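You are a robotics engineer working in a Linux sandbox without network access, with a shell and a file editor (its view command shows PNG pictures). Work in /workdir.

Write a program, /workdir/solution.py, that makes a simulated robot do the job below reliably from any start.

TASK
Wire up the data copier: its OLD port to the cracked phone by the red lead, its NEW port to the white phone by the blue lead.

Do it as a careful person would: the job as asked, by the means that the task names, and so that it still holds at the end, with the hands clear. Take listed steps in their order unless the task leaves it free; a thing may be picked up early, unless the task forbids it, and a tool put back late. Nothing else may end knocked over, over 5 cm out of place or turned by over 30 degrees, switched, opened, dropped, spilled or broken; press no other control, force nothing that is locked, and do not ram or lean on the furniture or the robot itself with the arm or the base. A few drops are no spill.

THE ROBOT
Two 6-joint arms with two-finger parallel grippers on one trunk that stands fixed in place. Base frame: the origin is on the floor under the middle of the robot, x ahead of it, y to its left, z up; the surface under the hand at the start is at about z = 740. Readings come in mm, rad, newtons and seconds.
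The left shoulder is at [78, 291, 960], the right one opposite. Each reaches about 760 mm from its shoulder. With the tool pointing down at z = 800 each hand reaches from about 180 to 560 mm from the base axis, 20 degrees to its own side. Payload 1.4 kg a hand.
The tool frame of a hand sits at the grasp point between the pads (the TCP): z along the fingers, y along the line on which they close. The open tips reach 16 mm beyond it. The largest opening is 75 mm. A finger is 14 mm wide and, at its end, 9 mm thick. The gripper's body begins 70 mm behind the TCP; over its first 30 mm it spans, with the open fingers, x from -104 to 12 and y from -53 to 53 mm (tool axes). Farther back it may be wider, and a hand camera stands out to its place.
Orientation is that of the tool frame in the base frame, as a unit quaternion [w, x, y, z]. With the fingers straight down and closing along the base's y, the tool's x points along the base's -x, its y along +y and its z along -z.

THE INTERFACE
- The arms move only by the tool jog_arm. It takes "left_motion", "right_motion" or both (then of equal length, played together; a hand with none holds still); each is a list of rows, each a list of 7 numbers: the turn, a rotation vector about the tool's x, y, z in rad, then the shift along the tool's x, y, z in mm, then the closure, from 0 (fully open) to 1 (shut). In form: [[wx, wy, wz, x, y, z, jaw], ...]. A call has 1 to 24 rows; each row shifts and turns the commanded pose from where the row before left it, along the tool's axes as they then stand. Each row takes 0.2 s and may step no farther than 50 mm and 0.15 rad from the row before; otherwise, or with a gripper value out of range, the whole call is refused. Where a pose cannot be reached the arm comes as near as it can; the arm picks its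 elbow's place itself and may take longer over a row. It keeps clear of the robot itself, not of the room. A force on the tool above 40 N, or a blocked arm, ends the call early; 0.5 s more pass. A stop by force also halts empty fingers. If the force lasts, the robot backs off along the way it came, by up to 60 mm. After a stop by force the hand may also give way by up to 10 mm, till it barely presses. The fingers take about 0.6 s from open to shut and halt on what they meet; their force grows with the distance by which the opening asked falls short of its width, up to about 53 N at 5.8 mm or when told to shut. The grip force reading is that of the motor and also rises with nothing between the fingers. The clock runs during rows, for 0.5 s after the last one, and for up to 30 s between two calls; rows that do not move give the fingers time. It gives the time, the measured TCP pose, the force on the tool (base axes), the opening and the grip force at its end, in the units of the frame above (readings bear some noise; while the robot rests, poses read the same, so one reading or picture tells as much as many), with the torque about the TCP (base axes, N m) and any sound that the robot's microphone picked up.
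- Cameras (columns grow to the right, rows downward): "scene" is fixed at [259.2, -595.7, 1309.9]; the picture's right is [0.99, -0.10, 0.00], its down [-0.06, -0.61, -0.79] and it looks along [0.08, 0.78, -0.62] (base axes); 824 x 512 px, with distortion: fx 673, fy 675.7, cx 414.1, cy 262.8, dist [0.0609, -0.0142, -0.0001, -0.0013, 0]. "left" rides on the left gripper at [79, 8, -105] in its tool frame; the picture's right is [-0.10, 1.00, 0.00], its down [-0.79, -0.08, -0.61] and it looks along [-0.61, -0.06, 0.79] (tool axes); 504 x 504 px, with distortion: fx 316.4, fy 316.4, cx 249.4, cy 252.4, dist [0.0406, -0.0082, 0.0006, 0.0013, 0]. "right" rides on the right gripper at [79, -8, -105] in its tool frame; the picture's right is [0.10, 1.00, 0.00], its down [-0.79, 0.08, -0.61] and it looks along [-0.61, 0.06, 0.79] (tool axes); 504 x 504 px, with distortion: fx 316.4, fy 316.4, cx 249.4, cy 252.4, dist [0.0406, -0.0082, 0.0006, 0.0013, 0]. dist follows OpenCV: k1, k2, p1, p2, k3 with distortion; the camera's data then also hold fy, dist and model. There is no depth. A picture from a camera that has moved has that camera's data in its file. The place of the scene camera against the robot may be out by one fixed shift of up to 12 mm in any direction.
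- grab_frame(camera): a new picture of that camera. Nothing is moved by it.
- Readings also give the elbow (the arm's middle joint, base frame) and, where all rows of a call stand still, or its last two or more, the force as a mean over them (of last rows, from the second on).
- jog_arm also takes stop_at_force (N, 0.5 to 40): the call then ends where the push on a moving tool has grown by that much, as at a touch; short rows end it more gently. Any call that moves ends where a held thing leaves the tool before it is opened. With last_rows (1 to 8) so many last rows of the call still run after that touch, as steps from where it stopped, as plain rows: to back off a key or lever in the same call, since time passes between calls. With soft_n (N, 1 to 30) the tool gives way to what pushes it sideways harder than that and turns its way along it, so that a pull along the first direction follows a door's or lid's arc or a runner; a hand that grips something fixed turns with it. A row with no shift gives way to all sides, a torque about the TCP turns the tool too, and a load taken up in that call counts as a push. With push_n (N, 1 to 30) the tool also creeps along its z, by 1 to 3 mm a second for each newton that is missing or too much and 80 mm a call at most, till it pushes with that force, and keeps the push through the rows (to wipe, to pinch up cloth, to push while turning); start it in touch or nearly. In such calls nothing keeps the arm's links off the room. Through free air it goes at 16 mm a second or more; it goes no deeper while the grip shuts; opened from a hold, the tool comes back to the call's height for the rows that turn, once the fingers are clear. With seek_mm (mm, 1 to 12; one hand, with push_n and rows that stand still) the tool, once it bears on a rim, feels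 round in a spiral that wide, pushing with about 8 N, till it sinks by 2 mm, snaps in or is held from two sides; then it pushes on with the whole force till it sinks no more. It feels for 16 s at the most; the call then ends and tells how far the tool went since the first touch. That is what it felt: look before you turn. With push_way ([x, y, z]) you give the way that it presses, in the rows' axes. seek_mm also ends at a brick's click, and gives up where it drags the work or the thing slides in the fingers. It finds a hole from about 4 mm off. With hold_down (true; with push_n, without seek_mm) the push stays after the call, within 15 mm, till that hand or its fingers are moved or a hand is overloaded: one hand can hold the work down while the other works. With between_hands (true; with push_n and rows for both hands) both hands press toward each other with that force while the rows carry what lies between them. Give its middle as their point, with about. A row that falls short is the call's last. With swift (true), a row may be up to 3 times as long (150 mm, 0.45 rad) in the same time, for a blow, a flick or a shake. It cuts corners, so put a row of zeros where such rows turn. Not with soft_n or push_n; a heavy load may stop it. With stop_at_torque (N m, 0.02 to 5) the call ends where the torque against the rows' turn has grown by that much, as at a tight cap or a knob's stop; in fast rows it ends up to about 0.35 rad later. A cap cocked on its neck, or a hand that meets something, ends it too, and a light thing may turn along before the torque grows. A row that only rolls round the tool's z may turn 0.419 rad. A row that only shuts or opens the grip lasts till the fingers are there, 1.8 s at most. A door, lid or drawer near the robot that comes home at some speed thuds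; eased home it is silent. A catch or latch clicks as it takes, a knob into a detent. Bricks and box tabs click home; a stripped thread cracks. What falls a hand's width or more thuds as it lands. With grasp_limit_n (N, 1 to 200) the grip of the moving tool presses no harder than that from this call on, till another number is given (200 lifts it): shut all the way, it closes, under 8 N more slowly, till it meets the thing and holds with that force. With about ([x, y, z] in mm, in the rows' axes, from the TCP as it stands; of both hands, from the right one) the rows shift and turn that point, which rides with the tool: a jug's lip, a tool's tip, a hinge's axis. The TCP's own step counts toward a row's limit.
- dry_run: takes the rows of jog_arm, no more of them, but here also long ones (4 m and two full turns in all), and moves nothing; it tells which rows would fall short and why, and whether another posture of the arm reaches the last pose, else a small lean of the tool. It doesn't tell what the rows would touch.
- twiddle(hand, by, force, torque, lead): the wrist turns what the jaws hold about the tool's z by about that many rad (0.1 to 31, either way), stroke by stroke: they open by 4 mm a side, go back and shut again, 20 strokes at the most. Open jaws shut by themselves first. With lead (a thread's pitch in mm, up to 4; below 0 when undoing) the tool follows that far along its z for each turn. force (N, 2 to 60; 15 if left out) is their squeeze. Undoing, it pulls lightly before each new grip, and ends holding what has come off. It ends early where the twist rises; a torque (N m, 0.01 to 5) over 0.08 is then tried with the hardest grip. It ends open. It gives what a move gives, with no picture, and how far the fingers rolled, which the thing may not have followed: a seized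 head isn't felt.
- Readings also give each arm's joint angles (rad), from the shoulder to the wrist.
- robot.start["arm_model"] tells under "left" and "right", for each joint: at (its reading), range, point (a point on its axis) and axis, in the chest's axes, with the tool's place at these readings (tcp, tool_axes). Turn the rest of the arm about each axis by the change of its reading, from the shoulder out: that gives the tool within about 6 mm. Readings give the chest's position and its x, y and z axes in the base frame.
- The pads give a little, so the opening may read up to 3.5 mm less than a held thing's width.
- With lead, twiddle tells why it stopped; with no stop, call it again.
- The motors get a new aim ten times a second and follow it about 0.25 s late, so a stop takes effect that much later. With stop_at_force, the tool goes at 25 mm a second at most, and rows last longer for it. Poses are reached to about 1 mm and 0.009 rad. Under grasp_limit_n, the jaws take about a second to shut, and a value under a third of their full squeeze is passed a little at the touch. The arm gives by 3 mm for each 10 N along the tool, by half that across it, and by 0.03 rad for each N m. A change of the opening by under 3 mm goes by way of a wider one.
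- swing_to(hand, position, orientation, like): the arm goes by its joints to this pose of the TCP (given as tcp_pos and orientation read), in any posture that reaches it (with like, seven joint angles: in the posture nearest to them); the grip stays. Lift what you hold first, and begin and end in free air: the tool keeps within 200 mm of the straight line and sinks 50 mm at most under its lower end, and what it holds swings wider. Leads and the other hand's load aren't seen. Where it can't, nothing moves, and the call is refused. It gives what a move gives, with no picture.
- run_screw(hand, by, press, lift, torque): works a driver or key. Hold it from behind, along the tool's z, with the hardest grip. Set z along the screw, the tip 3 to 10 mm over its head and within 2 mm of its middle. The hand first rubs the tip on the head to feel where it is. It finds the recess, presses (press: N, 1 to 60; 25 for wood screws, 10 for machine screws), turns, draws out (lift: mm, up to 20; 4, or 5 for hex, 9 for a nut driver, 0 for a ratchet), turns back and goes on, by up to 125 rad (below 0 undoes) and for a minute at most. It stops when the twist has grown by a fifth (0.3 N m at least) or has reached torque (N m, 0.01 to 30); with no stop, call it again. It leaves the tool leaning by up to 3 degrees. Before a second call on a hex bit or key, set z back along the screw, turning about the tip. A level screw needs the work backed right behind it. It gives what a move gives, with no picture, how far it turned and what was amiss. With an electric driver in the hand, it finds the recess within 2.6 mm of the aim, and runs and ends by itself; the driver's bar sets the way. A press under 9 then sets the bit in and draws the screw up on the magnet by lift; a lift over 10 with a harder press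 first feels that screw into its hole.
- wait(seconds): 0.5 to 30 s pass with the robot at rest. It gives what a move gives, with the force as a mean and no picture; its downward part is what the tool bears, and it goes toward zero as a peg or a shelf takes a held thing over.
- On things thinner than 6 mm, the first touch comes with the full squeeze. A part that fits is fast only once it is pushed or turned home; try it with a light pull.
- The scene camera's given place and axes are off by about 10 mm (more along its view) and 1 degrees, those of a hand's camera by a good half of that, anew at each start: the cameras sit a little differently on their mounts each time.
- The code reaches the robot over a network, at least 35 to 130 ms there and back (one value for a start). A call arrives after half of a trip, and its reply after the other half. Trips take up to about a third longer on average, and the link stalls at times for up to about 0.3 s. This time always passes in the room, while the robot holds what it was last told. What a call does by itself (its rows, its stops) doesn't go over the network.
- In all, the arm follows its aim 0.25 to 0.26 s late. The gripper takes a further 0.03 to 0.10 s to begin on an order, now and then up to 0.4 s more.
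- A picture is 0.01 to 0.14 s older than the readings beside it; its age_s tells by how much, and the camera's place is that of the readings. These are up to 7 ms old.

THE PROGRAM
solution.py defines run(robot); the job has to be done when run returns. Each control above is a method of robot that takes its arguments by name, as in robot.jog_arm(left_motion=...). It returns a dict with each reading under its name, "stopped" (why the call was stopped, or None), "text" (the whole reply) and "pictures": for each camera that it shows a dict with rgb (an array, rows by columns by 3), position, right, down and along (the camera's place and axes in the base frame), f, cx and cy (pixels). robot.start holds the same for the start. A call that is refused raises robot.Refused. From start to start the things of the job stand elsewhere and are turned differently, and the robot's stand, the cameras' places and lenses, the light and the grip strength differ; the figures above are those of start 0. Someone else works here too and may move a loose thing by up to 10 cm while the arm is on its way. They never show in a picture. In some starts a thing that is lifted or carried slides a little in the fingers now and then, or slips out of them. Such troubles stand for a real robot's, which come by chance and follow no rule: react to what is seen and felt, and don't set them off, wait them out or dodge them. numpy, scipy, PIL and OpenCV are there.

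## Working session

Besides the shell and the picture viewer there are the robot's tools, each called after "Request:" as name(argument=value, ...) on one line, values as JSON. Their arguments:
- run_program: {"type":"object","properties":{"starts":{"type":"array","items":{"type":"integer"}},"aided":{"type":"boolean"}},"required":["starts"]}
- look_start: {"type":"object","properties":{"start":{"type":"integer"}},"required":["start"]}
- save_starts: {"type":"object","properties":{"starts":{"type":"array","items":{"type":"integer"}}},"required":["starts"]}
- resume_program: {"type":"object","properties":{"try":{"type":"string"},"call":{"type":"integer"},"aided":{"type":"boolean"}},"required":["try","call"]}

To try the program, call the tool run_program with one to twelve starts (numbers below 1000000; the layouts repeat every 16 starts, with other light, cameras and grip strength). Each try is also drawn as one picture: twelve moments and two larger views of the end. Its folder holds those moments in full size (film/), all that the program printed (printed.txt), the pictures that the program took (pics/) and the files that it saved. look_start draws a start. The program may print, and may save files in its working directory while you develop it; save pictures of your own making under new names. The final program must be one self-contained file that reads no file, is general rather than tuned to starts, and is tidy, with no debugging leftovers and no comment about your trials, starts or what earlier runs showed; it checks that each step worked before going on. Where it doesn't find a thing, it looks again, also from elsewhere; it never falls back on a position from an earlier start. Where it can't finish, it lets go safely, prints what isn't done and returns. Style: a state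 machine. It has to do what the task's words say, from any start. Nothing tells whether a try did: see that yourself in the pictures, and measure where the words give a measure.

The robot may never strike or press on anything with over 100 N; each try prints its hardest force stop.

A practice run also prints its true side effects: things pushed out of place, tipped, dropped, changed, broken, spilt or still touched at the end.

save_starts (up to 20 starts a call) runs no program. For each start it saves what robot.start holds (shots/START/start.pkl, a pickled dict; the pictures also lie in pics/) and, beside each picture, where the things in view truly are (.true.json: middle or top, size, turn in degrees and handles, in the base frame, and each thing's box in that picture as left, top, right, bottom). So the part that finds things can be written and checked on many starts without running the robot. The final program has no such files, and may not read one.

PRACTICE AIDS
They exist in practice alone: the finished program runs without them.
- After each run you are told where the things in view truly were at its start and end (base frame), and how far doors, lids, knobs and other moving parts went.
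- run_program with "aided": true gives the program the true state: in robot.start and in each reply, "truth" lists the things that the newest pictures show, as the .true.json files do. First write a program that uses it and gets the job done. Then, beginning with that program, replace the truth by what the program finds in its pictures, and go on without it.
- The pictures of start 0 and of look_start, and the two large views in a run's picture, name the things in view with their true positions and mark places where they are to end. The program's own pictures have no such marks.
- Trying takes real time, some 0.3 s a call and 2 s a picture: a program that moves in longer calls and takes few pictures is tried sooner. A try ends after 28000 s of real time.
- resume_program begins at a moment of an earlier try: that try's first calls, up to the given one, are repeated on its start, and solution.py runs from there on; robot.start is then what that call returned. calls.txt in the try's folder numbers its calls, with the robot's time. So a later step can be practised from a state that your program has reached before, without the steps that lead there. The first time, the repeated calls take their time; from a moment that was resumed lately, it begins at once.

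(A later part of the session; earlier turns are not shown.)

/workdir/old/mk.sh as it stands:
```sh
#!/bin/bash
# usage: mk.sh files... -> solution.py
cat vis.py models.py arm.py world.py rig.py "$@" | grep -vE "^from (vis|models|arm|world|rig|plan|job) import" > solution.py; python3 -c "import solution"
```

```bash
        return float(points['weight'].sum()), float(np.average(fits, weights=points['weight']))
E
sed -i 's/    return np.array(\[u - r, v - r\]), total.max.*/    return np.array([u - r, v - r])/' vis.py
cat > sight.py <<'E'
from world import *

FIXED = (*DEVICES, 'plate')
LYING = spread((5, 5, 0.7), (5, 3, 12))
IN_PORT = spread((3, 0.5, 0.5), 1.5)
IN_HAND = spread((1.5, 1.5, 1.5), (0.7, 2.5, 0.7))


def on_height(picture, camera, pixels, z):
    """Where the rays through these pixels meet a level plane."""
    ways = picture.rays(pixels) @ camera[:3, :3].T
    return camera[:3, 3] + ways * ((z - camera[2, 3]) / np.minimum(ways[:, 2], -1e-3))[:, None]


def silhouette(picture, pose, solids):
    """A mask of the pixels that these solids cover, at this pose in the camera's frame."""
    mask = np.zeros(picture.size[::-1], np.uint8)
    for solid in solids:
        corners = apply(pose, solid.vertices)
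        if corners[:, 2].min() > 5:
            cv2.fillConvexPoly(mask, cv2.convexHull((picture.project(corners) * 8).round().astype(np.int32)), 1, shift=3)
    return mask > 0


def copier_guesses(picture, camera):
    """Poses of the copier that would explain its red OLD and blue NEW label side by side."""
    labels = {RED: [], BLUE: []}
    for colour, mask in picture.masks.items():
        mask = cv2.morphologyEx(mask.astype(np.uint8), cv2.MORPH_CLOSE, np.ones((3, 3), np.uint8))
        for ring in cv2.findContours(mask, cv2.RETR_EXTERNAL, cv2.CHAIN_APPROX_NONE)[0]:
            on_top = on_height(picture, camera, ring[:, 0], TABLE_Z + 60)[:, :2]
            middle, sides, _ = cv2.minAreaRect(on_top.astype(np.float32))
            if len(ring) > 12 and 12 < min(sides) < 55 and 25 < max(sides) < 85:
                labels[colour].append(np.array(middle))
    return [level(*(red + blue) / 2, TABLE_Z, np.arctan2(blue[0] - red[0], red[1] - blue[1])) @ frame((-16.5, 0, 0))
            for red in labels[RED] for blue in labels[BLUE] if 42 < np.linalg.norm(red - blue) < 90]


def best_guess(world, picture, name, poses, sigma, search=0, reaches=(6, 4, 3, 2, 2)):
    """Fits a thing from each of these poses; gives the best score and the world that goes with it."""
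    best = 0.0, world
    for pose in poses:
        twin = world.copy()
        twin.place(name, pose, sigma)
        weight, share = twin.fit(picture, [name], search, reaches)
        best = max(best, (share * weight / (weight + 3), twin), key=lambda tried: tried[0])
    return best


def sight_devices(world, picture):
    """Finds the devices that are not yet known: the copier by its labels, the phones in the row beside it."""
    if 'copier' not in world.poses:
        guesses = copier_guesses(picture, world.camera())
        score, twin = best_guess(world, picture, 'copier', guesses, spread((30, 30, 0.01), (0.01, 0.01, 6)), 10, (8, 6, 4, 3, 2, 2))
        trace('copier', score)
        if score < 0.55:
            return
        world.adopt(twin)
    for name in DEVICES[1:]:
        if name not in world.poses:
            row = [world.poses['copier'] @ frame((0, way * y, 0)) for way in (1, -1) for y in range(135, 300, 50)]
            score, twin = best_guess(world, picture, name, row, spread((15, 25, 0.01), (0.01, 0.01, 2)), 25, (4, 3, 2, 2))
            trace(name, score, name in twin.poses and deg(offset(twin.poses['copier'], twin.poses[name])))
            if score > 0.6:
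                world.adopt(twin)


def register(world, picture):
    """Finds the camera's true pose from the things that stand fixed; tells whether that worked."""
    for name in DEVICES:
        world.loosen(name, spread((0.15, 0.15, 0), (0, 0, 0.05)))
    points = world.outline(picture, FIXED, 8.0)
    if points['weight'].sum() < 12:
        return False
    slopes = world.slopes(picture, points)
    doubt = np.sqrt(np.percentile(np.sum(slopes @ world.doubt * slopes, axis=1), 80))
    for search in np.clip([2.5 * doubt, 6 * doubt], 6, 90):
        twin = world.copy()
        weight, share = twin.fit(picture, FIXED, search, (12, 8, 5, 3, 2, 2) if search > 20 else (5, 3, 2, 2))
        trace.fit = round(search), round(weight), round(share, 2)
        if share > 0.62:
            world.adopt(twin)
            return True
    trace('not registered', trace.fit)
    return False


def plug_patches(world, picture, colour):
    """The mask of a lead's colour, and the middles of those patches that are too thick for its cord."""
    camera, mask = world.camera(), picture.masks[colour].copy()
    printed = [solid for solid in SOLIDS['copier'] if solid.finish in (RED, BLUE, IGNORE)]
    mask &= ~silhouette(picture, inverse(camera) @ world.poses['copier'], printed)
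    for name in world.seated:
        mask &= ~silhouette(picture, inverse(camera) @ world.poses[name], SOLIDS[name])
    rows, columns = np.nonzero(mask)
    depth = (on_height(picture, camera, np.c_[columns, rows], TABLE_Z + 5) - camera[:3, 3]) @ camera[:3, 2]
    radius = cv2.distanceTransform(mask.astype(np.uint8), cv2.DIST_L2, 5)[rows, columns] * depth / picture.focal[0]
    thick = np.zeros(mask.shape, np.uint8)
    thick[rows, columns] = (radius > 4.0) & (depth < 480)
    middles = cv2.connectedComponentsWithStats(cv2.dilate(thick, np.ones((3, 3), np.uint8)))[3]
    return mask, middles[1:]


def lying_guesses(world, picture, name, mask, pixel):
    """The two poses on the table in which the plug best explains the patch at this pixel."""
    kind, camera, solids = PLUGS[name].kind, world.camera(), SOLIDS[name]
    middle, scored = on_height(picture, camera, pixel, TABLE_Z + kind.height / 2)[0], []
    for yaw in np.arange(24) * np.pi / 12:
        pose = level(*middle, yaw) @ frame((kind.length / 2, 0, 0))
        body, shell, tail = (silhouette(picture, inverse(camera) @ pose, part) for part in (solids[:1], solids[1:2], solids[2:]))
        cover = [np.count_nonzero(mask & part) / (np.count_nonzero(part) + 3) for part in (body, tail & ~body, shell & ~body)]
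        scored.append((cover[0] + 0.3 * cover[1] - 0.2 * cover[2], pose))
    return [pose for score, pose in sorted(scored, key=lambda guess: -guess[0])[:2] if score > 0.6]


def in_view(world, picture, name):
    """Whether the whole plug lies within the picture."""
    corners = apply(inverse(world.camera()) @ world.pose(name), np.vstack([solid.vertices for solid in SOLIDS[name][:3]]))
    pixels = picture.project(corners)
    return corners[:, 2].min() > 20 and pixels.min() > 4 and (pixels < picture.size - 5).all()


def sight_lying(world, picture, colour):
    """Finds the plugs of a lead that lie on the table; gives the names of those that were seen well."""
    loose = [name for name, plug in PLUGS.items() if plug.colour == colour and name not in (world.held, *world.seated)]
    bare = world.copy()
    for name in loose:
        bare.poses.pop(name, None)
    mask, patches = plug_patches(bare, picture, colour)
    found = {}
    for pixel in patches:
        tried = [(*best_guess(bare, picture, name, lying_guesses(bare, picture, name, mask, pixel), LYING), name) for name in loose]
        score, twin, name = max(tried, key=lambda guess: guess[0])
        if score > 0.3: trace(' patch', pixel.round(), [(n, round(s, 2)) for s, _, n in tried])
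        if score > found.get(name, (0.66,))[0] and in_view(twin, picture, name):
            found[name] = score, twin.poses[name]
    for name, (_, pose) in found.items():
        world.place(name, pose, LYING)
        trace.plug(world, name)
    return set(found)


def sight_near(world, picture, name, pose, sigma, search=0):
    """Fits a plug that should be near this pose; tells whether it is there."""
    score, twin = best_guess(world, picture, name, [pose], sigma, search, (4, 3, 2, 2))
    trace.score = round(score, 2)
    if score > 0.62:
        world.adopt(twin)
    return score > 0.62
E
cat > plan.py <<'E'
from sight import *
from functools import lru_cache
from itertools import product

TILTS = np.array([28, 34, 22, 40, 15, 8, 0, -8, -15, -20, -25]) * DEGREE  # the best first
GRIP_BACK = 20.5   # from the plug's shoulder back to the TCP
OPEN = 36.0        # the opening with which the fingers come down round a plug
STAND_OFF = 16.0   # the gap between tip and port at which the last approach begins
LEAD_SPAN = 370.0  # between the shoulders of a taut lead
Grip = namedtuple('Grip', 'side tool')  # which arm, and the tool's pose in the plug's frame


def leaning(position, yaw, tilt):
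    """A tool pose with the fingers pointing down, leaning by tilt toward the direction yaw."""
    return frame(position, rotation((0, 0, yaw)) @ rotation((0, -tilt, 0)) @ np.diag([-1.0, 1, -1]))


def raised(pose, height):
    return frame((0, 0, height)) @ pose


def laid_flat(pose, kind):
    """The pose in which a plug would lie on the table under this one."""
    return level(*pose[:2, 3], TABLE_Z + kind.height / 2, yaw_of(pose))


def grips(kind, turns=(0,)):
    """Ways to hold a plug by its sides with the fingertips level with its underside, the best first."""
    for turn, tilt, side in product(turns, TILTS, SIDES):
        tips = 16 * np.cos(tilt) + max(7 * np.sin(tilt), -5.3 * np.sin(tilt))
        about_middle = level(-kind.length / 2, 0, 0, turn * DEGREE)
        yield Grip(side, about_middle @ leaning((kind.length / 2 - GRIP_BACK, 0, tips - kind.height / 2), 0, tilt))


@lru_cache(maxsize=None)
def hand_balls(opening):
    """Balls (x, y, z, radius) in the tool frame that cover the fingers, and others for the rest of the hand."""
    def line(first, last, count, radius):
        return np.c_[np.linspace(first, last, count), np.full(count, radius)]
    fingers = []
    for side, x, outer in product((1, -1), (1, 2), (0, 1)):
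        corners = [(section[x], side * (opening / 2 + outer * section[3]), section[0]) for section in FINGER_SECTIONS]
        fingers += [line(a, b, 9, 0) for a, b in zip(corners, corners[1:])]
    body = [line((-90, y, z), (0, y, z), 7, 12) for y in (-45, 45) for z in (-75, -90)]
    body += [line((-44, 0, -100), (-44, 0, -175), 5, 34), line((0, 0, -122), (70, 0, -122), 7, 12)]
    body += [line((86, -8, -114), (86, 8, -114), 2, 17)]
    return np.vstack(fingers), np.vstack(body)


def obstacles(world, side, ignored=None):
    """Boxes (pose, lowest corner, highest corner) of which this arm must keep clear."""
    idle = world.tool(SIDES[side == 'left'])
    boxes = [(world.poses['plate'], (-170, -430, -900), (165, 430, -32)), (idle, (-120, -80, -300), (115, 80, 35))]
    if 'copier' in world.poses:
        boxes += [(world.poses['copier'], (0, -65, 0), (89, 65, 60)), (world.poses['copier'], (-600, 430, 0), (600, 600, 900))]
    for name in DEVICES[1:]:
        if name in world.poses:
            boxes += [(world.poses[name], (0, -38, 0), (156, 38, 41)), (world.poses[name], (66, -46, 0), (105, 46, 38))]
    return boxes + [(world.poses[name], (-50, -9, -5), (0, 9, 5)) for name in world.seated if name != ignored]


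def clearance(boxes, balls):
    gaps = []
    for pose, low, high in boxes:
        local = apply(inverse(pose), balls[:, :3])
        beyond = np.maximum(low - local, local - high)
        gaps.append((np.linalg.norm(beyond.clip(0), axis=1) + beyond.max(1).clip(max=0) - balls[:, 3]).min())
    return min(gaps)


def hand_clearance(boxes, tool, opening):
    """The least gap between the hand and the boxes or the table; the fingertips may touch the table."""
    fingers, body = (np.c_[apply(tool, balls[:, :3]), balls[:, 3]] for balls in hand_balls(round(opening)))
    above = min((body[:, 2] - body[:, 3]).min() - TABLE_Z - 8, fingers[:, 2].min() - TABLE_Z + 8)
    return min(above, clearance(boxes, np.vstack([fingers, body])))


def arm_clearance(world, boxes, side, joints):
    """The least gap between the forearm or wrist and the boxes."""
    links = apply(world.stand(side), world.chains[side].walk(joints + world.joint_errors[side])[1])
    middles = np.vstack([np.linspace(links[2], links[3], 6), links[4]])
    return clearance(boxes, np.c_[middles, np.full(len(middles), 45)])


def reachable(world, side, tools, opening, ignored=None, gap=1.0, spare=0.1):
    """Whether the arm can take all these tool poses, clear of everything and with some joint travel to spare."""
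    boxes, (low, high) = obstacles(world, side, ignored), world.chains[side].limits.T
    if any(hand_clearance(boxes, tool, opening) < gap for tool in tools):
        return False
    for tool in tools:
        joints, miss = world.joints_for(side, tool)
        if miss > 0.5 or min((joints - low).min(), (high - joints).min()) < spare or joints[2] < 0.3:
            return False
        if arm_clearance(world, boxes, side, joints) < 0:
            return False
    return True


def can_grasp(world, name, pose, grip):
    """Whether a plug at this pose can be taken, or let go, with this grip."""
    tool = pose @ grip.tool
    return reachable(world, grip.side, [tool, raised(tool, 25), raised(tool, 55)], OPEN, name)


def can_insert(world, name, grip, gap=1.0, spare=0.1):
    """Whether a plug held with this grip can be pushed home and let go."""
    home = world.port(name) @ grip.tool
    before = world.port(name) @ frame((-STAND_OFF - PLUGS[name].kind.shell_length, 0, 0)) @ grip.tool
    return reachable(world, grip.side, [home, before, raised(home, 40)], 28, name, gap, spare)


def direct_grips(world, name):
    """The grips with which this plug can be pushed home, the best first."""
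    return [grip for grip in grips(PLUGS[name].kind) if can_insert(world, name, grip)]


def handy_places(world, name):
    """Places on the table in front of the devices from which the plug can be taken straight to its port."""
    plug, direct = PLUGS[name], direct_grips(world, name)
    others = [world.poses[other] for other in PLUGS if other != name and other in world.poses]
    places = [laid_flat(world.port(name) @ level(x, y, 0, turn * DEGREE), plug.kind)
              for turn, x, y in product((0, -25, 25, -45), (-60, -95, -130, -165), range(-160, 200, 40))]
    places.sort(key=lambda place: np.linalg.norm(offset(world.port(name), place) * (1, 1, 0, 0, 0, 120)))
    for place in places:
        if any(np.linalg.norm(apply(place, (-15, 0, 0))[:2] - apply(other, (-25, 0, 0))[:2]) < 60 for other in others):
            continue
        shifted = [place @ frame(step) for step in ((-10, 8, 0), (-10, -8, 0), (10, 0, 0))]
        if any(all(can_grasp(world, name, pose, grip) for pose in shifted) for grip in direct):
            yield place


def choose_grip(world, name, pose):
    """A grip for the plug at this pose: one that serves for its port, or else one that can move it."""
    for grip in direct_grips(world, name):
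        if can_grasp(world, name, pose, grip):
            return grip
    places = None
    for grip in grips(PLUGS[name].kind, (0, 180, -25, 25, 155, 205, -45, 45)):
        if can_grasp(world, name, pose, grip):
            places = list(islice(handy_places(world, name), 12)) if places is None else places
            if any(can_grasp(world, name, place, grip) for place in places):
                return grip
    return None


def tow_pose(world, grip, stranded, position):
    """A tool pose to which to carry one end of a lead so that the other, now at position, is drawn into the open."""
    copier, kind = world.poses['copier'], PLUGS[stranded].kind
    for drawn, turn in product(range(60, 220, 30), (90, 80, 100, -90, -80, -100, 70, 110)):
        along = level(*position[:2], TABLE_Z + kind.height / 2, yaw_of(copier) + turn * DEGREE)
        arrives, end = along @ level(drawn, 0, 0, np.pi), apply(along, (drawn + LEAD_SPAN, 0, 70))
        if not -195 < apply(inverse(copier), arrives[:3, 3])[0] < -55 or apply(inverse(copier), end)[0] > -40:
            continue
        short = along @ level(drawn - 50, 0, 0, np.pi)
        if not all(any(can_grasp(world, stranded, pose, way) for way in grips(kind, (0, 180))) for pose in (short, arrives)):
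            continue
        for swing in (45, 20, 70, 0, 90):
            tool = level(*end, yaw_of(copier) + np.sign(turn) * swing * DEGREE) @ grip.tool
            if reachable(world, grip.side, [tool], 20, gap=10):
                return tool
    return None


def view_poses(world, point, distance, sides):
    """Arms and tool poses, one for each heading, that show a point on the table above the fingers."""
    ahead = yaw_of(world.poses['copier']) if 'copier' in world.poses else np.arctan2(point[1], point[0])
    for side, turn in product(sides, (0, -40, 40, -75, 75)):
        in_tool = apply(world.poses[side, 'mount'], (0, -0.3 * distance, distance))
        for tilt in (15, 28, 0, 40, -12):
            tool = leaning(point, ahead + turn * DEGREE, tilt * DEGREE) @ frame(-in_tool)
            if reachable(world, side, [tool], 75, gap=15):
                yield side, tool
                break


def route(world, side, goal, opening):
    """Joint waypoints by which the arm gets to the goal's joints, over whatever stands in the way."""
    boxes, (low, high) = obstacles(world, side), world.chains[side].limits.T

    def gap(joints):
        tool = world.tool(side, joints)
        gaps = [hand_clearance(boxes, tool, opening), arm_clearance(world, boxes, side, joints)]
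        if world.held and side == world.side:
            gaps.append(clearance(boxes, np.c_[apply(tool @ world.poses[world.held], [(0, 0, 0), (6, 0, 0)]), (8, 6)]))
        return min(gaps)

    def over(joints, height, out):
        tool = world.tool(side, joints)
        lifted = frame((out, 0, max(0, height - tool[2, 3]))) @ tool
        return np.clip(world.joints_for(side, lifted)[0], low + 0.03, high - 0.03)

    def margin(way):
        stops = [start] + way
        line = np.vstack([np.linspace(a, b, 12) for a, b in zip(stops, stops[1:])])
        gone = np.abs(line - start).max(1), np.abs(line - goal).max(1)
        wanted = np.minimum(10, np.minimum(gap(start) - 2 + 25 * gone[0], gap(goal) - 2 + 25 * gone[1]))
        return min(gap(joints) - least for joints, least in zip(line, wanted))

    start, tried = world.joints[side], []
    for height, out in product(TABLE_Z + np.array([62, 90, 130, 180, 240]), (0, 35, 80)):
        way = [over(start, TABLE_Z + 62, 0), over(start, height, out), over(goal, height, out), over(goal, TABLE_Z + 62, 0), goal]
        tried.append((margin(way), way))
        if tried[-1][0] >= 0:
            break
    trace.route = len(tried), round(max(m for m, _ in tried), 1)
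    best, way = max(tried, key=lambda option: option[0])
    return way if best > -8 else None
E
sed -i 's/^from itertools import product/from itertools import islice, product/' plan.py
cat > rig.py <<'E'
from plan import *

STIFFNESS = np.array([80, 80, 80, 11, 11, 11]) * 1000.0  # of the joints, N mm for each rad


class Setback(Exception):
    """A step did not work as it should."""


class Hand:
    """One arm. Its moves are given as true poses and sent as rows along straight lines of its joints."""

    def __init__(self, robot, world, side):
        self.robot, self.world, self.side, self.chain = robot, world, side, world.chains[side]
        self.command, self.lag = world.joints[side], np.zeros(6)
        self.jaw, self.heard = 0.0, ''
        self.rest = self.command

    @property
    def joints(self):
        return self.world.joints[self.side]

    @property
    def width(self):
        return self.world.openings[self.side]

    def play(self, way, pace, pause=0):
        """Sends the command through these joints, by pace mm a row at most; gives the reason if it was stopped."""
        poses = [self.chain.pose(self.command)]
        for first, last in zip([self.command] + way, way):
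            if np.abs(last - first).max() > 1e-3:
                line = [self.chain.pose(joints) for joints in np.linspace(first, last, 9)]
                steps = np.array([offset(a, b) for a, b in zip(line, line[1:])])
                rows = 8 * max(np.linalg.norm(steps[:, :3], axis=1).max() / pace, np.linalg.norm(steps[:, 3:], axis=1).max() / 0.13)
                poses += [self.chain.pose(joints) for joints in np.linspace(first, last, int(rows) + 2)[1:]]
        poses += poses[-1:] * max(pause, len(poses) == 1)
        rows = [[*map(float, np.roll(offset(a, b), 3)), self.jaw] for a, b in zip(poses, poses[1:])]
        self.command, self.heard = way[-1], ''
        for first in range(0, len(rows), 24):
            reply = self.robot.jog_arm(**{self.side + '_motion': rows[first:first + 24]})
            self.world.follow(self.side, reply)
            self.heard += str(reply.get('heard', ''))
            if reply['stopped']:
                self.command, self.lag = self.joints, np.zeros(6)
                return reply['stopped']
        return None

    def set_opening(self, opening):
        self.jaw = float(1 - opening / 75)
        self.play([self.command], 10, pause=2)

    def travel(self, goal, pace=35):
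        """Goes to these joints through free air."""
        way = route(self.world, self.side, goal, max(self.width, 75 * (1 - self.jaw)))
        if way is None:
            raise Setback('there is no clear way')
        self.lag = np.zeros(6)
        stopped = self.play(way, pace)
        trace('travel', self.side, trace.route, 'err', deg(offset(self.world.tool(self.side, goal), self.world.tool(self.side))))
        if stopped:
            raise Setback('the arm was stopped on its way')
        if np.linalg.norm(offset(self.chain.pose(goal), self.chain.pose(self.joints)) * (1, 1, 1, 200, 200, 200)) > 30:
            self.command = self.joints

    def go(self, tool, pace=35):
        self.travel(self.world.joints_for(self.side, tool)[0], pace)

    def command_for(self, tool, force=(0, 0, 0), point=(0, 0, 0)):
        """The command under which the soft joints hold the tool at this pose while a point of it pushes."""
        joints = self.world.joints_for(self.side, tool)[0]
        slopes = self.chain.jacobian(joints + self.world.joint_errors[self.side])[1]
        force = tool[:3, :3].T @ force
        low, high = self.chain.limits.T
        return np.clip(joints + self.lag + slopes.T @ np.r_[force, np.cross(point, force)] / STIFFNESS, low, high)

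    def steer(self, tool, pace=8):
        """Makes a short move in free air, and learns by how much the joints trail their command."""
        stopped = self.play([self.command_for(tool)], pace)
        self.lag = np.clip(self.command - self.joints, -0.08, 0.08)
        return stopped
E
cat > job.py <<'E'
from rig import *

TRIES = 8        # setbacks allowed for each plug
TOUCH = 3.0      # N with which a tip feels for its port
PUSHES = (14, 19, 24, 28)  # N with which a plug is pushed home
TUG = 3.0        # N of the light pull that tries it


class Job:
    """A state machine: each state is a method that gives the next state."""

    def __init__(self, robot):
        self.robot, self.world = robot, World(robot.start)
        self.hands = {side: Hand(robot, self.world, side) for side in SIDES}
        self.name = self.grip = self.hold = self.stranded = None
        self.setbacks = dict.fromkeys([None, *PLUGS], 0)

    def run(self):
        state = self.survey
        while state:
            try:
                trace('STATE', state.__name__, self.name)
                state = state()
            except Setback as setback:
                print(f'{self.name or "survey"}: {setback}')
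                trace('SETBACK', setback)
                self.setbacks[self.name] += 1
                state = self.recover

    # Helpers

    @property
    def hand(self):
        return self.hands[self.world.side]

    def use(self, side):
        """Puts this arm to work, with the other one out of its way."""
        if side != self.world.side:
            self.hand.travel(self.hand.rest)
            self.world.side = side

    def picture(self):
        side = self.world.side
        return Picture(self.robot.grab_frame(camera=side)['pictures'][side])

    def look(self):
        picture = self.picture()
        register(self.world, picture)
        return picture

    def views(self, points, distance=250, each=1):
        """Takes pictures of these points on the table, one after the other."""
        for point in points:
            sides = sorted(SIDES, key=lambda side: side != self.world.side)
            for side, tool in islice(view_poses(self.world, np.r_[point[:2], TABLE_Z], distance, sides), each):
                self.use(side)
                self.hand.jaw = 0.0
                self.hand.go(tool)
                yield self.look()

    def find(self, name):
        """Looks for a loose plug: where it was last seen, in its port, then all along the devices."""
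        world, port = self.world, self.world.port(name)
        points = [world.poses[name][:3, 3]] if name in world.poses else []
        points += [apply(port, (x, y, 0)) for x in (-110, -20, -200) for y in (0, 120, -120, 240, -240)]
        for picture in self.views(points):
            if name in sight_lying(world, picture, PLUGS[name].colour):
                return True
            if self.sight_in_port(picture, name):
                return True
        world.poses.pop(name, None)
        return False

    def sight_in_port(self, picture, name):
        return sight_near(self.world, picture, name, self.world.port(name) @ frame((-2, 0, 0)), IN_PORT)

    def lies(self, name):
        return self.world.pose(name)[2, 3] < TABLE_Z + 20

    def grasp_pose(self):
        pose = self.world.poses[self.name]
        return (laid_flat(pose, PLUGS[self.name].kind) if self.lies(self.name) else pose) @ self.grip.tool

    def check_grip(self):
        if self.hand.width < PLUGS[self.name].kind.width / 2:
            raise Setback('the plug is not between the fingers')

    def watch(self):
        """Measures the held plug against the devices."""
        self.check_grip()
        world, picture = self.world, self.look()
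        if not sight_near(world, picture, self.name, self.hold, IN_HAND):
            if not sight_near(world, picture, self.name, self.hold, IN_HAND * (4, 1, 4, 1, 5, 1), 15):
                raise Setback('the plug is not seen in the fingers')
        if np.linalg.norm(offset(self.hold, world.poses[self.name]) * (1, 0, 1, 0, 30, 0)) > 2.5:
            self.hold = world.poses[self.name]
        trace.held(self)

    def tip(self):
        """The tip of the held plug in the tool frame."""
        return self.world.poses[self.name] @ frame((PLUGS[self.name].kind.shell_length, 0, 0))

    def tip_place(self):
        """Where the tip is against the port's mouth: how deep, how far left and how high."""
        return (inverse(self.world.port(self.name)) @ self.world.tool() @ self.tip())[:3, 3]

    def aim(self, place):
        """The tool pose that brings the tip to this place against the port's mouth."""
        return self.world.port(self.name) @ frame(place) @ inverse(self.tip())

    def pressing(self, place, newtons):
        """The command under which the tip, at this place, pushes along the port."""
        return self.hand.command_for(self.aim(place), newtons * self.world.port(self.name)[:3, 0], self.tip()[:3, 3])

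    def held_grip(self):
        return Grip(self.world.side, inverse(self.world.poses[self.name]))

    def let_go(self):
        """Opens the fingers and lifts them off the plug."""
        world, hand = self.world, self.hand
        pose = world.pose(self.name)
        hand.set_opening(PLUGS[self.name].kind.width + 14)
        world.held = None
        world.place(self.name, pose, LYING)
        hand.steer(raised(world.tool(), 35), 12)

    # States

    def survey(self):
        """Moves the right arm aside, finds each camera's place on its hand, and finds the three devices."""
        world, start, right = self.world, self.robot.start, self.hands['right']
        hints = []
        for camera in ('scene', 'right', 'left'):
            picture = Picture(start['pictures'][camera])
            hints += [apply(guess, (-20, 0, 0)) for guess in copier_guesses(picture, picture.told)]
            if camera in SIDES:
                world.side = camera
                trace('hand', camera, world.copy().fit(picture, ['hand'], 15))
                world.fit(picture, ['hand'], 15)
        right.rest = np.array([-1.6, 0.35, 1.2, 1.3, 1.57, 0.0])
        right.play([np.r_[right.joints[0], right.rest[1:]], right.rest], 40)
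        hints += [np.array([x, y, 0]) for x in (420, 560) for y in (0, -200, 200)]
        for picture in self.views(hints, 340, each=2):
            sight_devices(world, picture)
            if all(name in world.poses for name in DEVICES):
                for colour in (RED, BLUE):
                    sight_lying(world, picture, colour)
                return self.choose
        print('The copier and the two phones were not all found.')
        return self.withdraw

    def choose(self):
        """Takes the next plug in the task's order."""
        for self.name in PLUGS:
            if self.name not in self.world.seated and self.setbacks[self.name] < TRIES:
                return self.locate
        return self.withdraw

    def locate(self):
        """Finds the plug and a grip for it. A plug out of reach is to be drawn out by the lead's other end."""
        world, name, partner = self.world, self.name, PLUGS[self.name].partner
        self.stranded = None
        if partner not in world.seated and self.find(partner) and not choose_grip(world, partner, world.poses[partner]):
            self.stranded = partner
        if not self.find(name):
            raise Setback('the plug was not found')
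        self.grip = choose_grip(world, name, world.poses[name])
        if self.grip is None:
            raise Setback('the plug is out of reach')
        trace.grip(self)
        return self.grasp

    def grasp(self):
        """Comes down on the plug, looking again at each step, and takes it."""
        world, name, kind = self.world, self.name, PLUGS[self.name].kind
        self.use(self.grip.side)
        hand, on_table = self.hand, self.lies(name)
        hand.jaw = 1 - OPEN / 75
        hand.go(raised(self.grasp_pose(), 55))
        for height in (30, 12, -1.5 * on_table, -1.5 * on_table, -1.5 * on_table, None):
            picture, before = self.look(), world.poses[name]
            seen = sight_near(world, picture, name, before, LYING if on_table else IN_PORT, 12)
            if not seen and name not in sight_lying(world, picture, PLUGS[name].colour):
                raise Setback('the plug is no longer where it was')
            if np.linalg.norm(offset(before, world.poses[name]) * (1, 1, 0, 0, 0, 60)) > 25:
                raise Setback('the plug has been moved')
            miss = apply(inverse(laid_flat(world.poses[name], kind)), [world.tool()[:3, 3], self.grasp_pose()[:3, 3]])
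            miss = miss[0] - miss[1]
            trace('  miss', miss, trace.fit, trace.score)
            trace.plug(world, name)
            if height is None or abs(miss[0]) < 1.5 and abs(miss[1]) < 4 and miss[2] < 1.2:
                break
            hand.steer(raised(self.grasp_pose(), height))
        hand.set_opening(0)
        self.check_grip()
        self.hold = squared(inverse(world.tool()) @ world.poses[name], inverse(self.grip.tool))
        world.held = name
        world.place(name, self.hold, IN_HAND)
        trace('  width', hand.width)
        hand.steer(raised(world.tool(), 30))
        self.watch()
        return self.tow if self.stranded else self.carry

    def tow(self):
        """Draws the lead's other end out to where a hand can take it."""
        world = self.world
        tool = tow_pose(world, self.held_grip(), self.stranded, world.poses[self.stranded][:3, 3])
        if tool is None:
            raise Setback('there is no room to draw the lead out')
        trace('  tow to', tool[:3, 3])
        self.hand.go(tool, 15)
        world.poses.pop(self.stranded)
        self.check_grip()
        return self.carry

    def carry(self):
        """Brings the tip before the port in steps that shrink, so that the joints' friction is learned."""
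        if not can_insert(self.world, self.name, self.held_grip(), gap=-1.0, spare=0.04):
            return self.set_down
        self.hand.go(self.aim((-STAND_OFF, 0, 10)), 20)
        self.watch()
        for gap in (STAND_OFF, 11, 7, 3):
            self.hand.steer(self.aim((-gap, 0, 0)))
            self.watch()
        return self.enter

    def enter(self):
        """Slides the tip over the face, pressing lightly, till it sinks into the port."""
        hand, aim = self.hand, np.zeros(3)
        for _ in range(12):
            hand.play([self.pressing(aim, TOUCH)], 8)
            self.watch()
            place = self.tip_place()
            if np.abs(place[1:]).max() < 1.0:
                hand.play([self.pressing(aim, 9)], 15)
                self.watch()
                if self.tip_place()[0] > 3:
                    return self.seat
            aim[1:] -= np.clip(1.5 * place[1:], -2.5, 2.5)
        raise Setback('the tip did not find the port')

    def seat(self):
        """Pushes the plug home, harder each time, till it snaps in; then tries it with a light pull."""
        hand, home = self.hand, (PLUGS[self.name].kind.shell_length, 0, 0)
        for newtons in PUSHES:
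            hand.play([self.pressing(home, newtons)], 20)
            snapped = 'snap' in hand.heard
            hand.play([self.pressing(home, 0)], 30)
            self.watch()
            trace('  push', newtons, snapped)
            if snapped:
                break
        else:
            raise Setback('the plug did not snap in')
        depth = self.tip_place()[0]
        hand.play([self.pressing(home, -TUG), self.pressing(home, 0)], 8)
        self.watch()
        if self.tip_place()[0] < depth - 2:
            raise Setback('the plug came out again')
        self.let_go()
        self.world.poses[self.name] = self.world.port(self.name)
        self.world.seated.add(self.name)
        return self.choose

    def set_down(self):
        """Lays the plug where a better grip can be taken."""
        world, hand, grip = self.world, self.hand, self.held_grip()
        place = next((place for place in handy_places(world, self.name) if can_grasp(world, self.name, place, grip)), None)
        if place is None:
            raise Setback('there is no place to lay the plug')
        trace('  lay at', deg(offset(world.port(self.name), place)))
        hand.go(raised(place @ grip.tool, 20), 20)
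        self.check_grip()
        self.look()
        for height in (8, 0):
            hand.steer(raised(place @ grip.tool, height))
        self.let_go()
        return self.choose

    def recover(self):
        self.name = None
        return None

    def withdraw(self):
        """Takes the hands clear and tells what is not done."""
        self.hand.travel(self.hand.rest)
        for name, plug in PLUGS.items():
            if name not in self.world.seated:
                print(f'Not done: the {name} is not in the {plug.device}.')
        return None


def squared(hold, meant):
    """A plug's pose in the tool frame once the fingers have centred it and turned it parallel to them."""
    across = np.array([0, np.sign(meant[1, 1]), 0])
    along = np.cross(across, hold[:3, 2])
    along /= np.linalg.norm(along)
    return frame(hold[:3, 3] * (1, 0, 1), np.c_[along, across, np.cross(along, across)])


def run(robot):
    Job(robot).run()
E
cat > trace.py.txt <<'E'
import pickle, time, numpy as np
np.set_printoptions(precision=1,suppress=True,linewidth=200)
def deg(v): return np.asarray(v)*[1,1,1,57.3,57.3,57.3]
class Trace:
    spy=None;fit=None;score=None;route=None;out=None
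    def __call__(s,*a):
        if s.spy: print(f'c{len(s.spy.log)-1} p{s.spy.n}',*[round(x,2) if isinstance(x,float) else x for x in a],file=s.out,flush=True)
        else: print(*a)
    def truth(s,name):
        t=s.spy and s.spy.truth.get(name);return t and(*t['centre'],(t.get('yaw',0)+270)%360-180,t.get('tilt'))
    def plug(s,w,name):
        k=PLUGS[name].kind;P=w.pose(name)
        s('   ',name,apply(P,((k.shell_length-k.length-8)/2,0,0)),Rot.from_matrix(P[:3,:3]).as_euler('ZYX',degrees=True),s.truth(name) or '')
    def grip(s,j):
        T=j.grip.tool;s('  grip',j.name,j.grip.side,'tilt',round(np.degrees(np.arcsin(-T[2,0]))),'turn',round(np.degrees(np.arctan2(-T[0,1],T[1,1]))),'stranded',j.stranded)
    def held(s,j):
        w=j.world;H=w.poses[j.name];r=s.spy.last
        s('   tip',deg(offset(w.port(j.name),w.tool()@j.tip())),'H',H[:3,3],round(np.degrees(np.arctan2(H[2,0],-H[0,0])),1),s.fit,s.score,'F',(np.array(r[w.side+'_contact_force'])@w.poses['copier'][:3,:3]).round(),'w',r[w.side+'_width'])
trace=Trace()
E
cat > dev.py <<'E'
class Spy:
    def __init__(s,robot):
        s.r=robot;s.start=robot.start;s.Refused=robot.Refused;s.log=[('start',robot.start)];s.n=0;s.truth={};s.last=robot.start
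    def __getattr__(s,name):
        def call(**k):
            r=getattr(s.r,name)(**k);r['args']=k;s.log.append((name,r));s.n+=bool(r.get('pictures'))
            for t in r.get('truth',[]):s.truth[t['name']]=t
            if 'left_width' in r:s.last=r
            if r.get('stopped') or r.get('heard'):trace('  !!',r.get('stopped') or '',r.get('heard') or '')
            for l in r['text'].split('\n'):
                if 'out of reach' in l:trace('  !!',l[:200])
            return r
        return call
plain_run=run
def run(robot):
    trace.spy=Spy(robot);trace.out=open('dev.txt','w')
    try: plain_run(trace.spy)
    finally: pickle.dump(trace.spy.log,open('log.pkl','wb'));trace('END t',trace.spy.last['t'],'cpu',time.process_time());trace.out.close()
E
cat > mk.sh <<'E'
#!/bin/bash
# usage: mk.sh [extra files] -> solution.py (development build with trace + Spy)
cat trace.py.txt vis.py models.py arm.py world.py sight.py plan.py rig.py job.py "$@" dev.py | grep -vE "^from (vis|models|arm|world|sight|rig|plan|job) import" > solution.py; python3 -c "import solution"
E
./mk.sh; cat > t13.py <<'E'
from solution import *
import time
lay=pickle.load(open('tmp/layouts2.pkl','rb'));st=pickle.load(open('runs/006_start0/log.pkl','rb'))[0][1]
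def gs(g):
    if g is None:return 'none'
    T=g.tool;return f"{g.side[0]}{round(np.degrees(np.arcsin(-T[2,0])))}"+(f"/{round(np.degrees(np.arctan2(-T[0,1],T[1,1])))}" if T[1,1]<.99 else '')
for s in range(16):
    w=World(st);w.joints['right']=np.array([-1.6, 0.35, 1.2, 1.3, 1.57, 0.0]);O=level(*lay[s]['O'],740,-np.pi/4);t0=time.time()
    for n,y in zip(DEVICES,(0,185,-185)):w.poses[n]=O@frame((0,y,0))
    out=[]
    for n,p in PLUGS.items():
        x,y,a=lay[s][n];P=level(x,y,744,a*DEGREE)@frame(((p.kind.length+8-p.kind.shell_length)/2,0,0))
        D=direct_grips(w,n);g=choose_grip(w,n,P);d=g is not None and can_insert(w,n,g)
        out.append(gs(g)+('' if d else '*')+(' ['+','.join(map(gs,D))+']' if n=='small blue plug' or len(D)<3 else ''))
        if g is None and n=='small blue plug':T=tow_pose(w,last,n,P[:3,3]);out.append(f'tow {T is not None and T[:3,3].round()}')
        last=g
    print(s,' | '.join(out),round(time.time()-t0,1))
print(w.tool('right')[:3])
E
python3 t13.py
```

```text
0 l28 | l28 | l28 | none* [l28,r28,l22,r22,r15,r8,r0,r-8,r-15,r-20] | tow [499. 176. 827.] 4.5
1 l28 | l40/45* | l28 | r8 [r28,r22,r15,r8,r0,r-8,r-15,r-20] 10.3
2 l28 | l28 | l28 | none* [r-8,r-15,r-20] | tow [506. 195. 827.] 3.9
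3 l28 | l28 | l28 | r28/-45* [r28,r22,r15,r8,r0,r-8,r-15,r-20] 7.6
4 l28 | l28 | r22/180* | none* [r-8,r-15,r-20] | tow False 7.7
5 l28 | l28 | l28 | none* [r-8,r-15,r-20] | tow [492. 143. 827.] 3.9
6 l28 | l28 | r28 | none* [] | tow [495.  -1. 827.] 4.2
7 r28 | l40/25* [l40] | r28 | r-8 [r28,r34,r22,r40,r15,r8,r0,r-8,r-15,r-20] 9.1
8 l28 | l28 | r-15/-25* | none* [] | tow False 6.7
9 l28 | l34 [l34,l40] | l28 | r28 [r28,l34,r34,r22,l40,r40,r15,r8,r0,r-8,r-15,r-20] 4.0
10 l28 | l28/25* | l28 | r-20 [l28,r28,l34,r34,l22,r22,l40,r40,r15,r8,r0,r-8,r-15,r-20] 7.9
11 l28 | l28 | l28 | r-15 [l28,r28,l34,r34,l22,r22,l40,r40,r15,r8,r0,r-8,r-15,r-20] 4.1
12 l28 | l28 | l22 | r8 [l28,r28,l22,r22,r15,r8,r0,r-8,r-15,r-20] 3.5
13 l28 | l28 | l28 | r-15 [r-8,r-15,r-20] 2.6
14 l28 | l28 | l28 | r0 [l28,r28,l34,r34,l22,r22,l40,r40,r15,r8,r0,r-8,r-15,r-20] 2.7
15 l28 | l28 | l28 | r0/-45* [r-8,r-15,r-20] 4.6
[[   0.     1.    -0.    49.9]
 [   1.    -0.    -0.3 -681.3]
 [  -0.3    0.    -1.  1029.7]]
```

```bash
cd /workdir && ls -la && cat mk.sh && wc -l *.py trace.py.txt
```

```text
total 300
drwxr-xr-x  8 agent agent  4096 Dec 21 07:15 .
drwxr-xr-x 22 root  root   4096 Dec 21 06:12 ..
-rw-r--r--  1 agent agent  2393 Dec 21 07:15 arm.py
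-rw-r--r--  1 agent agent  2795 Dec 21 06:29 ba.py
-rw-r--r--  1 agent agent  5904 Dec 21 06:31 ba2.py
-rw-r--r--  1 agent agent  1364 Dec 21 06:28 cal0.py
-rw-r--r--  1 agent agent   610 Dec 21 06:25 crops.py
-rw-r--r--  1 agent agent   930 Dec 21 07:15 dev.py
-rw-r--r--  1 agent agent  6597 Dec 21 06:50 e1.py
-rw-r--r--  1 agent agent   642 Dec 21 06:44 e1r.py
-rw-r--r--  1 agent agent   864 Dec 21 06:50 e2r.py
-rw-r--r--  1 agent agent  1539 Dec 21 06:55 e3r.py
-rw-r--r--  1 agent agent  1896 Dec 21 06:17 explib.py
-rw-r--r--  1 agent agent   760 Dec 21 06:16 geo.py
-rw-r--r--  1 agent agent 12986 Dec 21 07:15 job.py
-rwxr-xr-x  1 agent agent   298 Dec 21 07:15 mk.sh
-rw-r--r--  1 agent agent  3678 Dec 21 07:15 models.py
-rw-r--r--  1 agent agent   606 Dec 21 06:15 mont.py
drwxr-xr-x  2 agent agent  4096 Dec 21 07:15 old
drwxr-xr-x  2 agent agent  4096 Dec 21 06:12 pics
-rw-r--r--  1 agent agent 10702 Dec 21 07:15 plan.py
-rw-r--r--  1 agent agent   887 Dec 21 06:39 plot.py
-rw-r--r--  1 agent agent  3800 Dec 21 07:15 rig.py
drwxr-xr-x  9 agent agent  4096 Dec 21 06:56 runs
-rw-r--r--  1 agent agent  3305 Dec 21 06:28 shapes.py
drwxr-xr-x 18 agent agent  4096 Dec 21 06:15 shots
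-rw-r--r--  1 agent agent   963 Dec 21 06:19 show.py
-rw-r--r--  1 agent agent  7604 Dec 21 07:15 sight.py
-rw-r--r--  1 agent agent 64002 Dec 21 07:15 solution.py
drwxr-xr-x  3 agent agent  4096 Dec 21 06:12 start0
-rw-r--r--  1 agent agent   881 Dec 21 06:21 t1.py
-rw-r--r--  1 agent agent   775 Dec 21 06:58 t10.py
-rw-r--r--  1 agent agent  1170 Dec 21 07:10 t11.py
-rw-r--r--  1 agent agent  1371 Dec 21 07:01 t12.py
-rw-r--r--  1 agent agent  1126 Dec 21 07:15 t13.py
-rw-r--r--  1 agent agent  2678 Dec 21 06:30 t2.py
-rw-r--r--  1 agent agent   544 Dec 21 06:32 t3.py
-rw-r--r--  1 agent agent  1256 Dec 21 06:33 t4.py
-rw-r--r--  1 agent agent  1448 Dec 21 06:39 t5.py
-rw-r--r--  1 agent agent   765 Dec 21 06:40 t6.py
-rw-r--r--  1 agent agent  1893 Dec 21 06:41 t7.py
-rw-r--r--  1 agent agent   678 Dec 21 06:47 t8.py
-rw-r--r--  1 agent agent   796 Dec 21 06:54 t9.py
drwxr-xr-x  2 agent agent  4096 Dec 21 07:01 tmp
-rw-r--r--  1 agent agent  1255 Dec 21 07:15 trace.py.txt
-rw-r--r--  1 agent agent 11166 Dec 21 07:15 vis.py
-rw-r--r--  1 agent agent  9658 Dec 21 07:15 world.py
#!/bin/bash
# usage: mk.sh [extra files] -> solution.py (development build with trace + Spy)
cat trace.py.txt vis.py models.py arm.py world.py sight.py plan.py rig.py job.py "$@" dev.py | grep -vE "^from (vis|models|arm|world|sight|rig|plan|job) import" > solution.py; python3 -c "import solution"
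    42 arm.py
    51 ba.py
    89 ba2.py
    19 cal0.py
    13 crops.py
    18 dev.py
    87 e1.py
    14 e1r.py
    22 e2r.py
    28 e3r.py
    36 explib.py
    13 geo.py
   302 job.py
    66 models.py
    14 mont.py
   207 plan.py
    14 plot.py
    80 rig.py
    52 shapes.py
    17 show.py
   149 sight.py
  1275 solution.py
    16 t1.py
    15 t10.py
    13 t11.py
    20 t12.py
    18 t13.py
    25 t2.py
     8 t3.py
    23 t4.py
    21 t5.py
    11 t6.py
    31 t7.py
    13 t8.py
    14 t9.py
   207 vis.py
   194 world.py
    19 trace.py.txt
  3256 total
```

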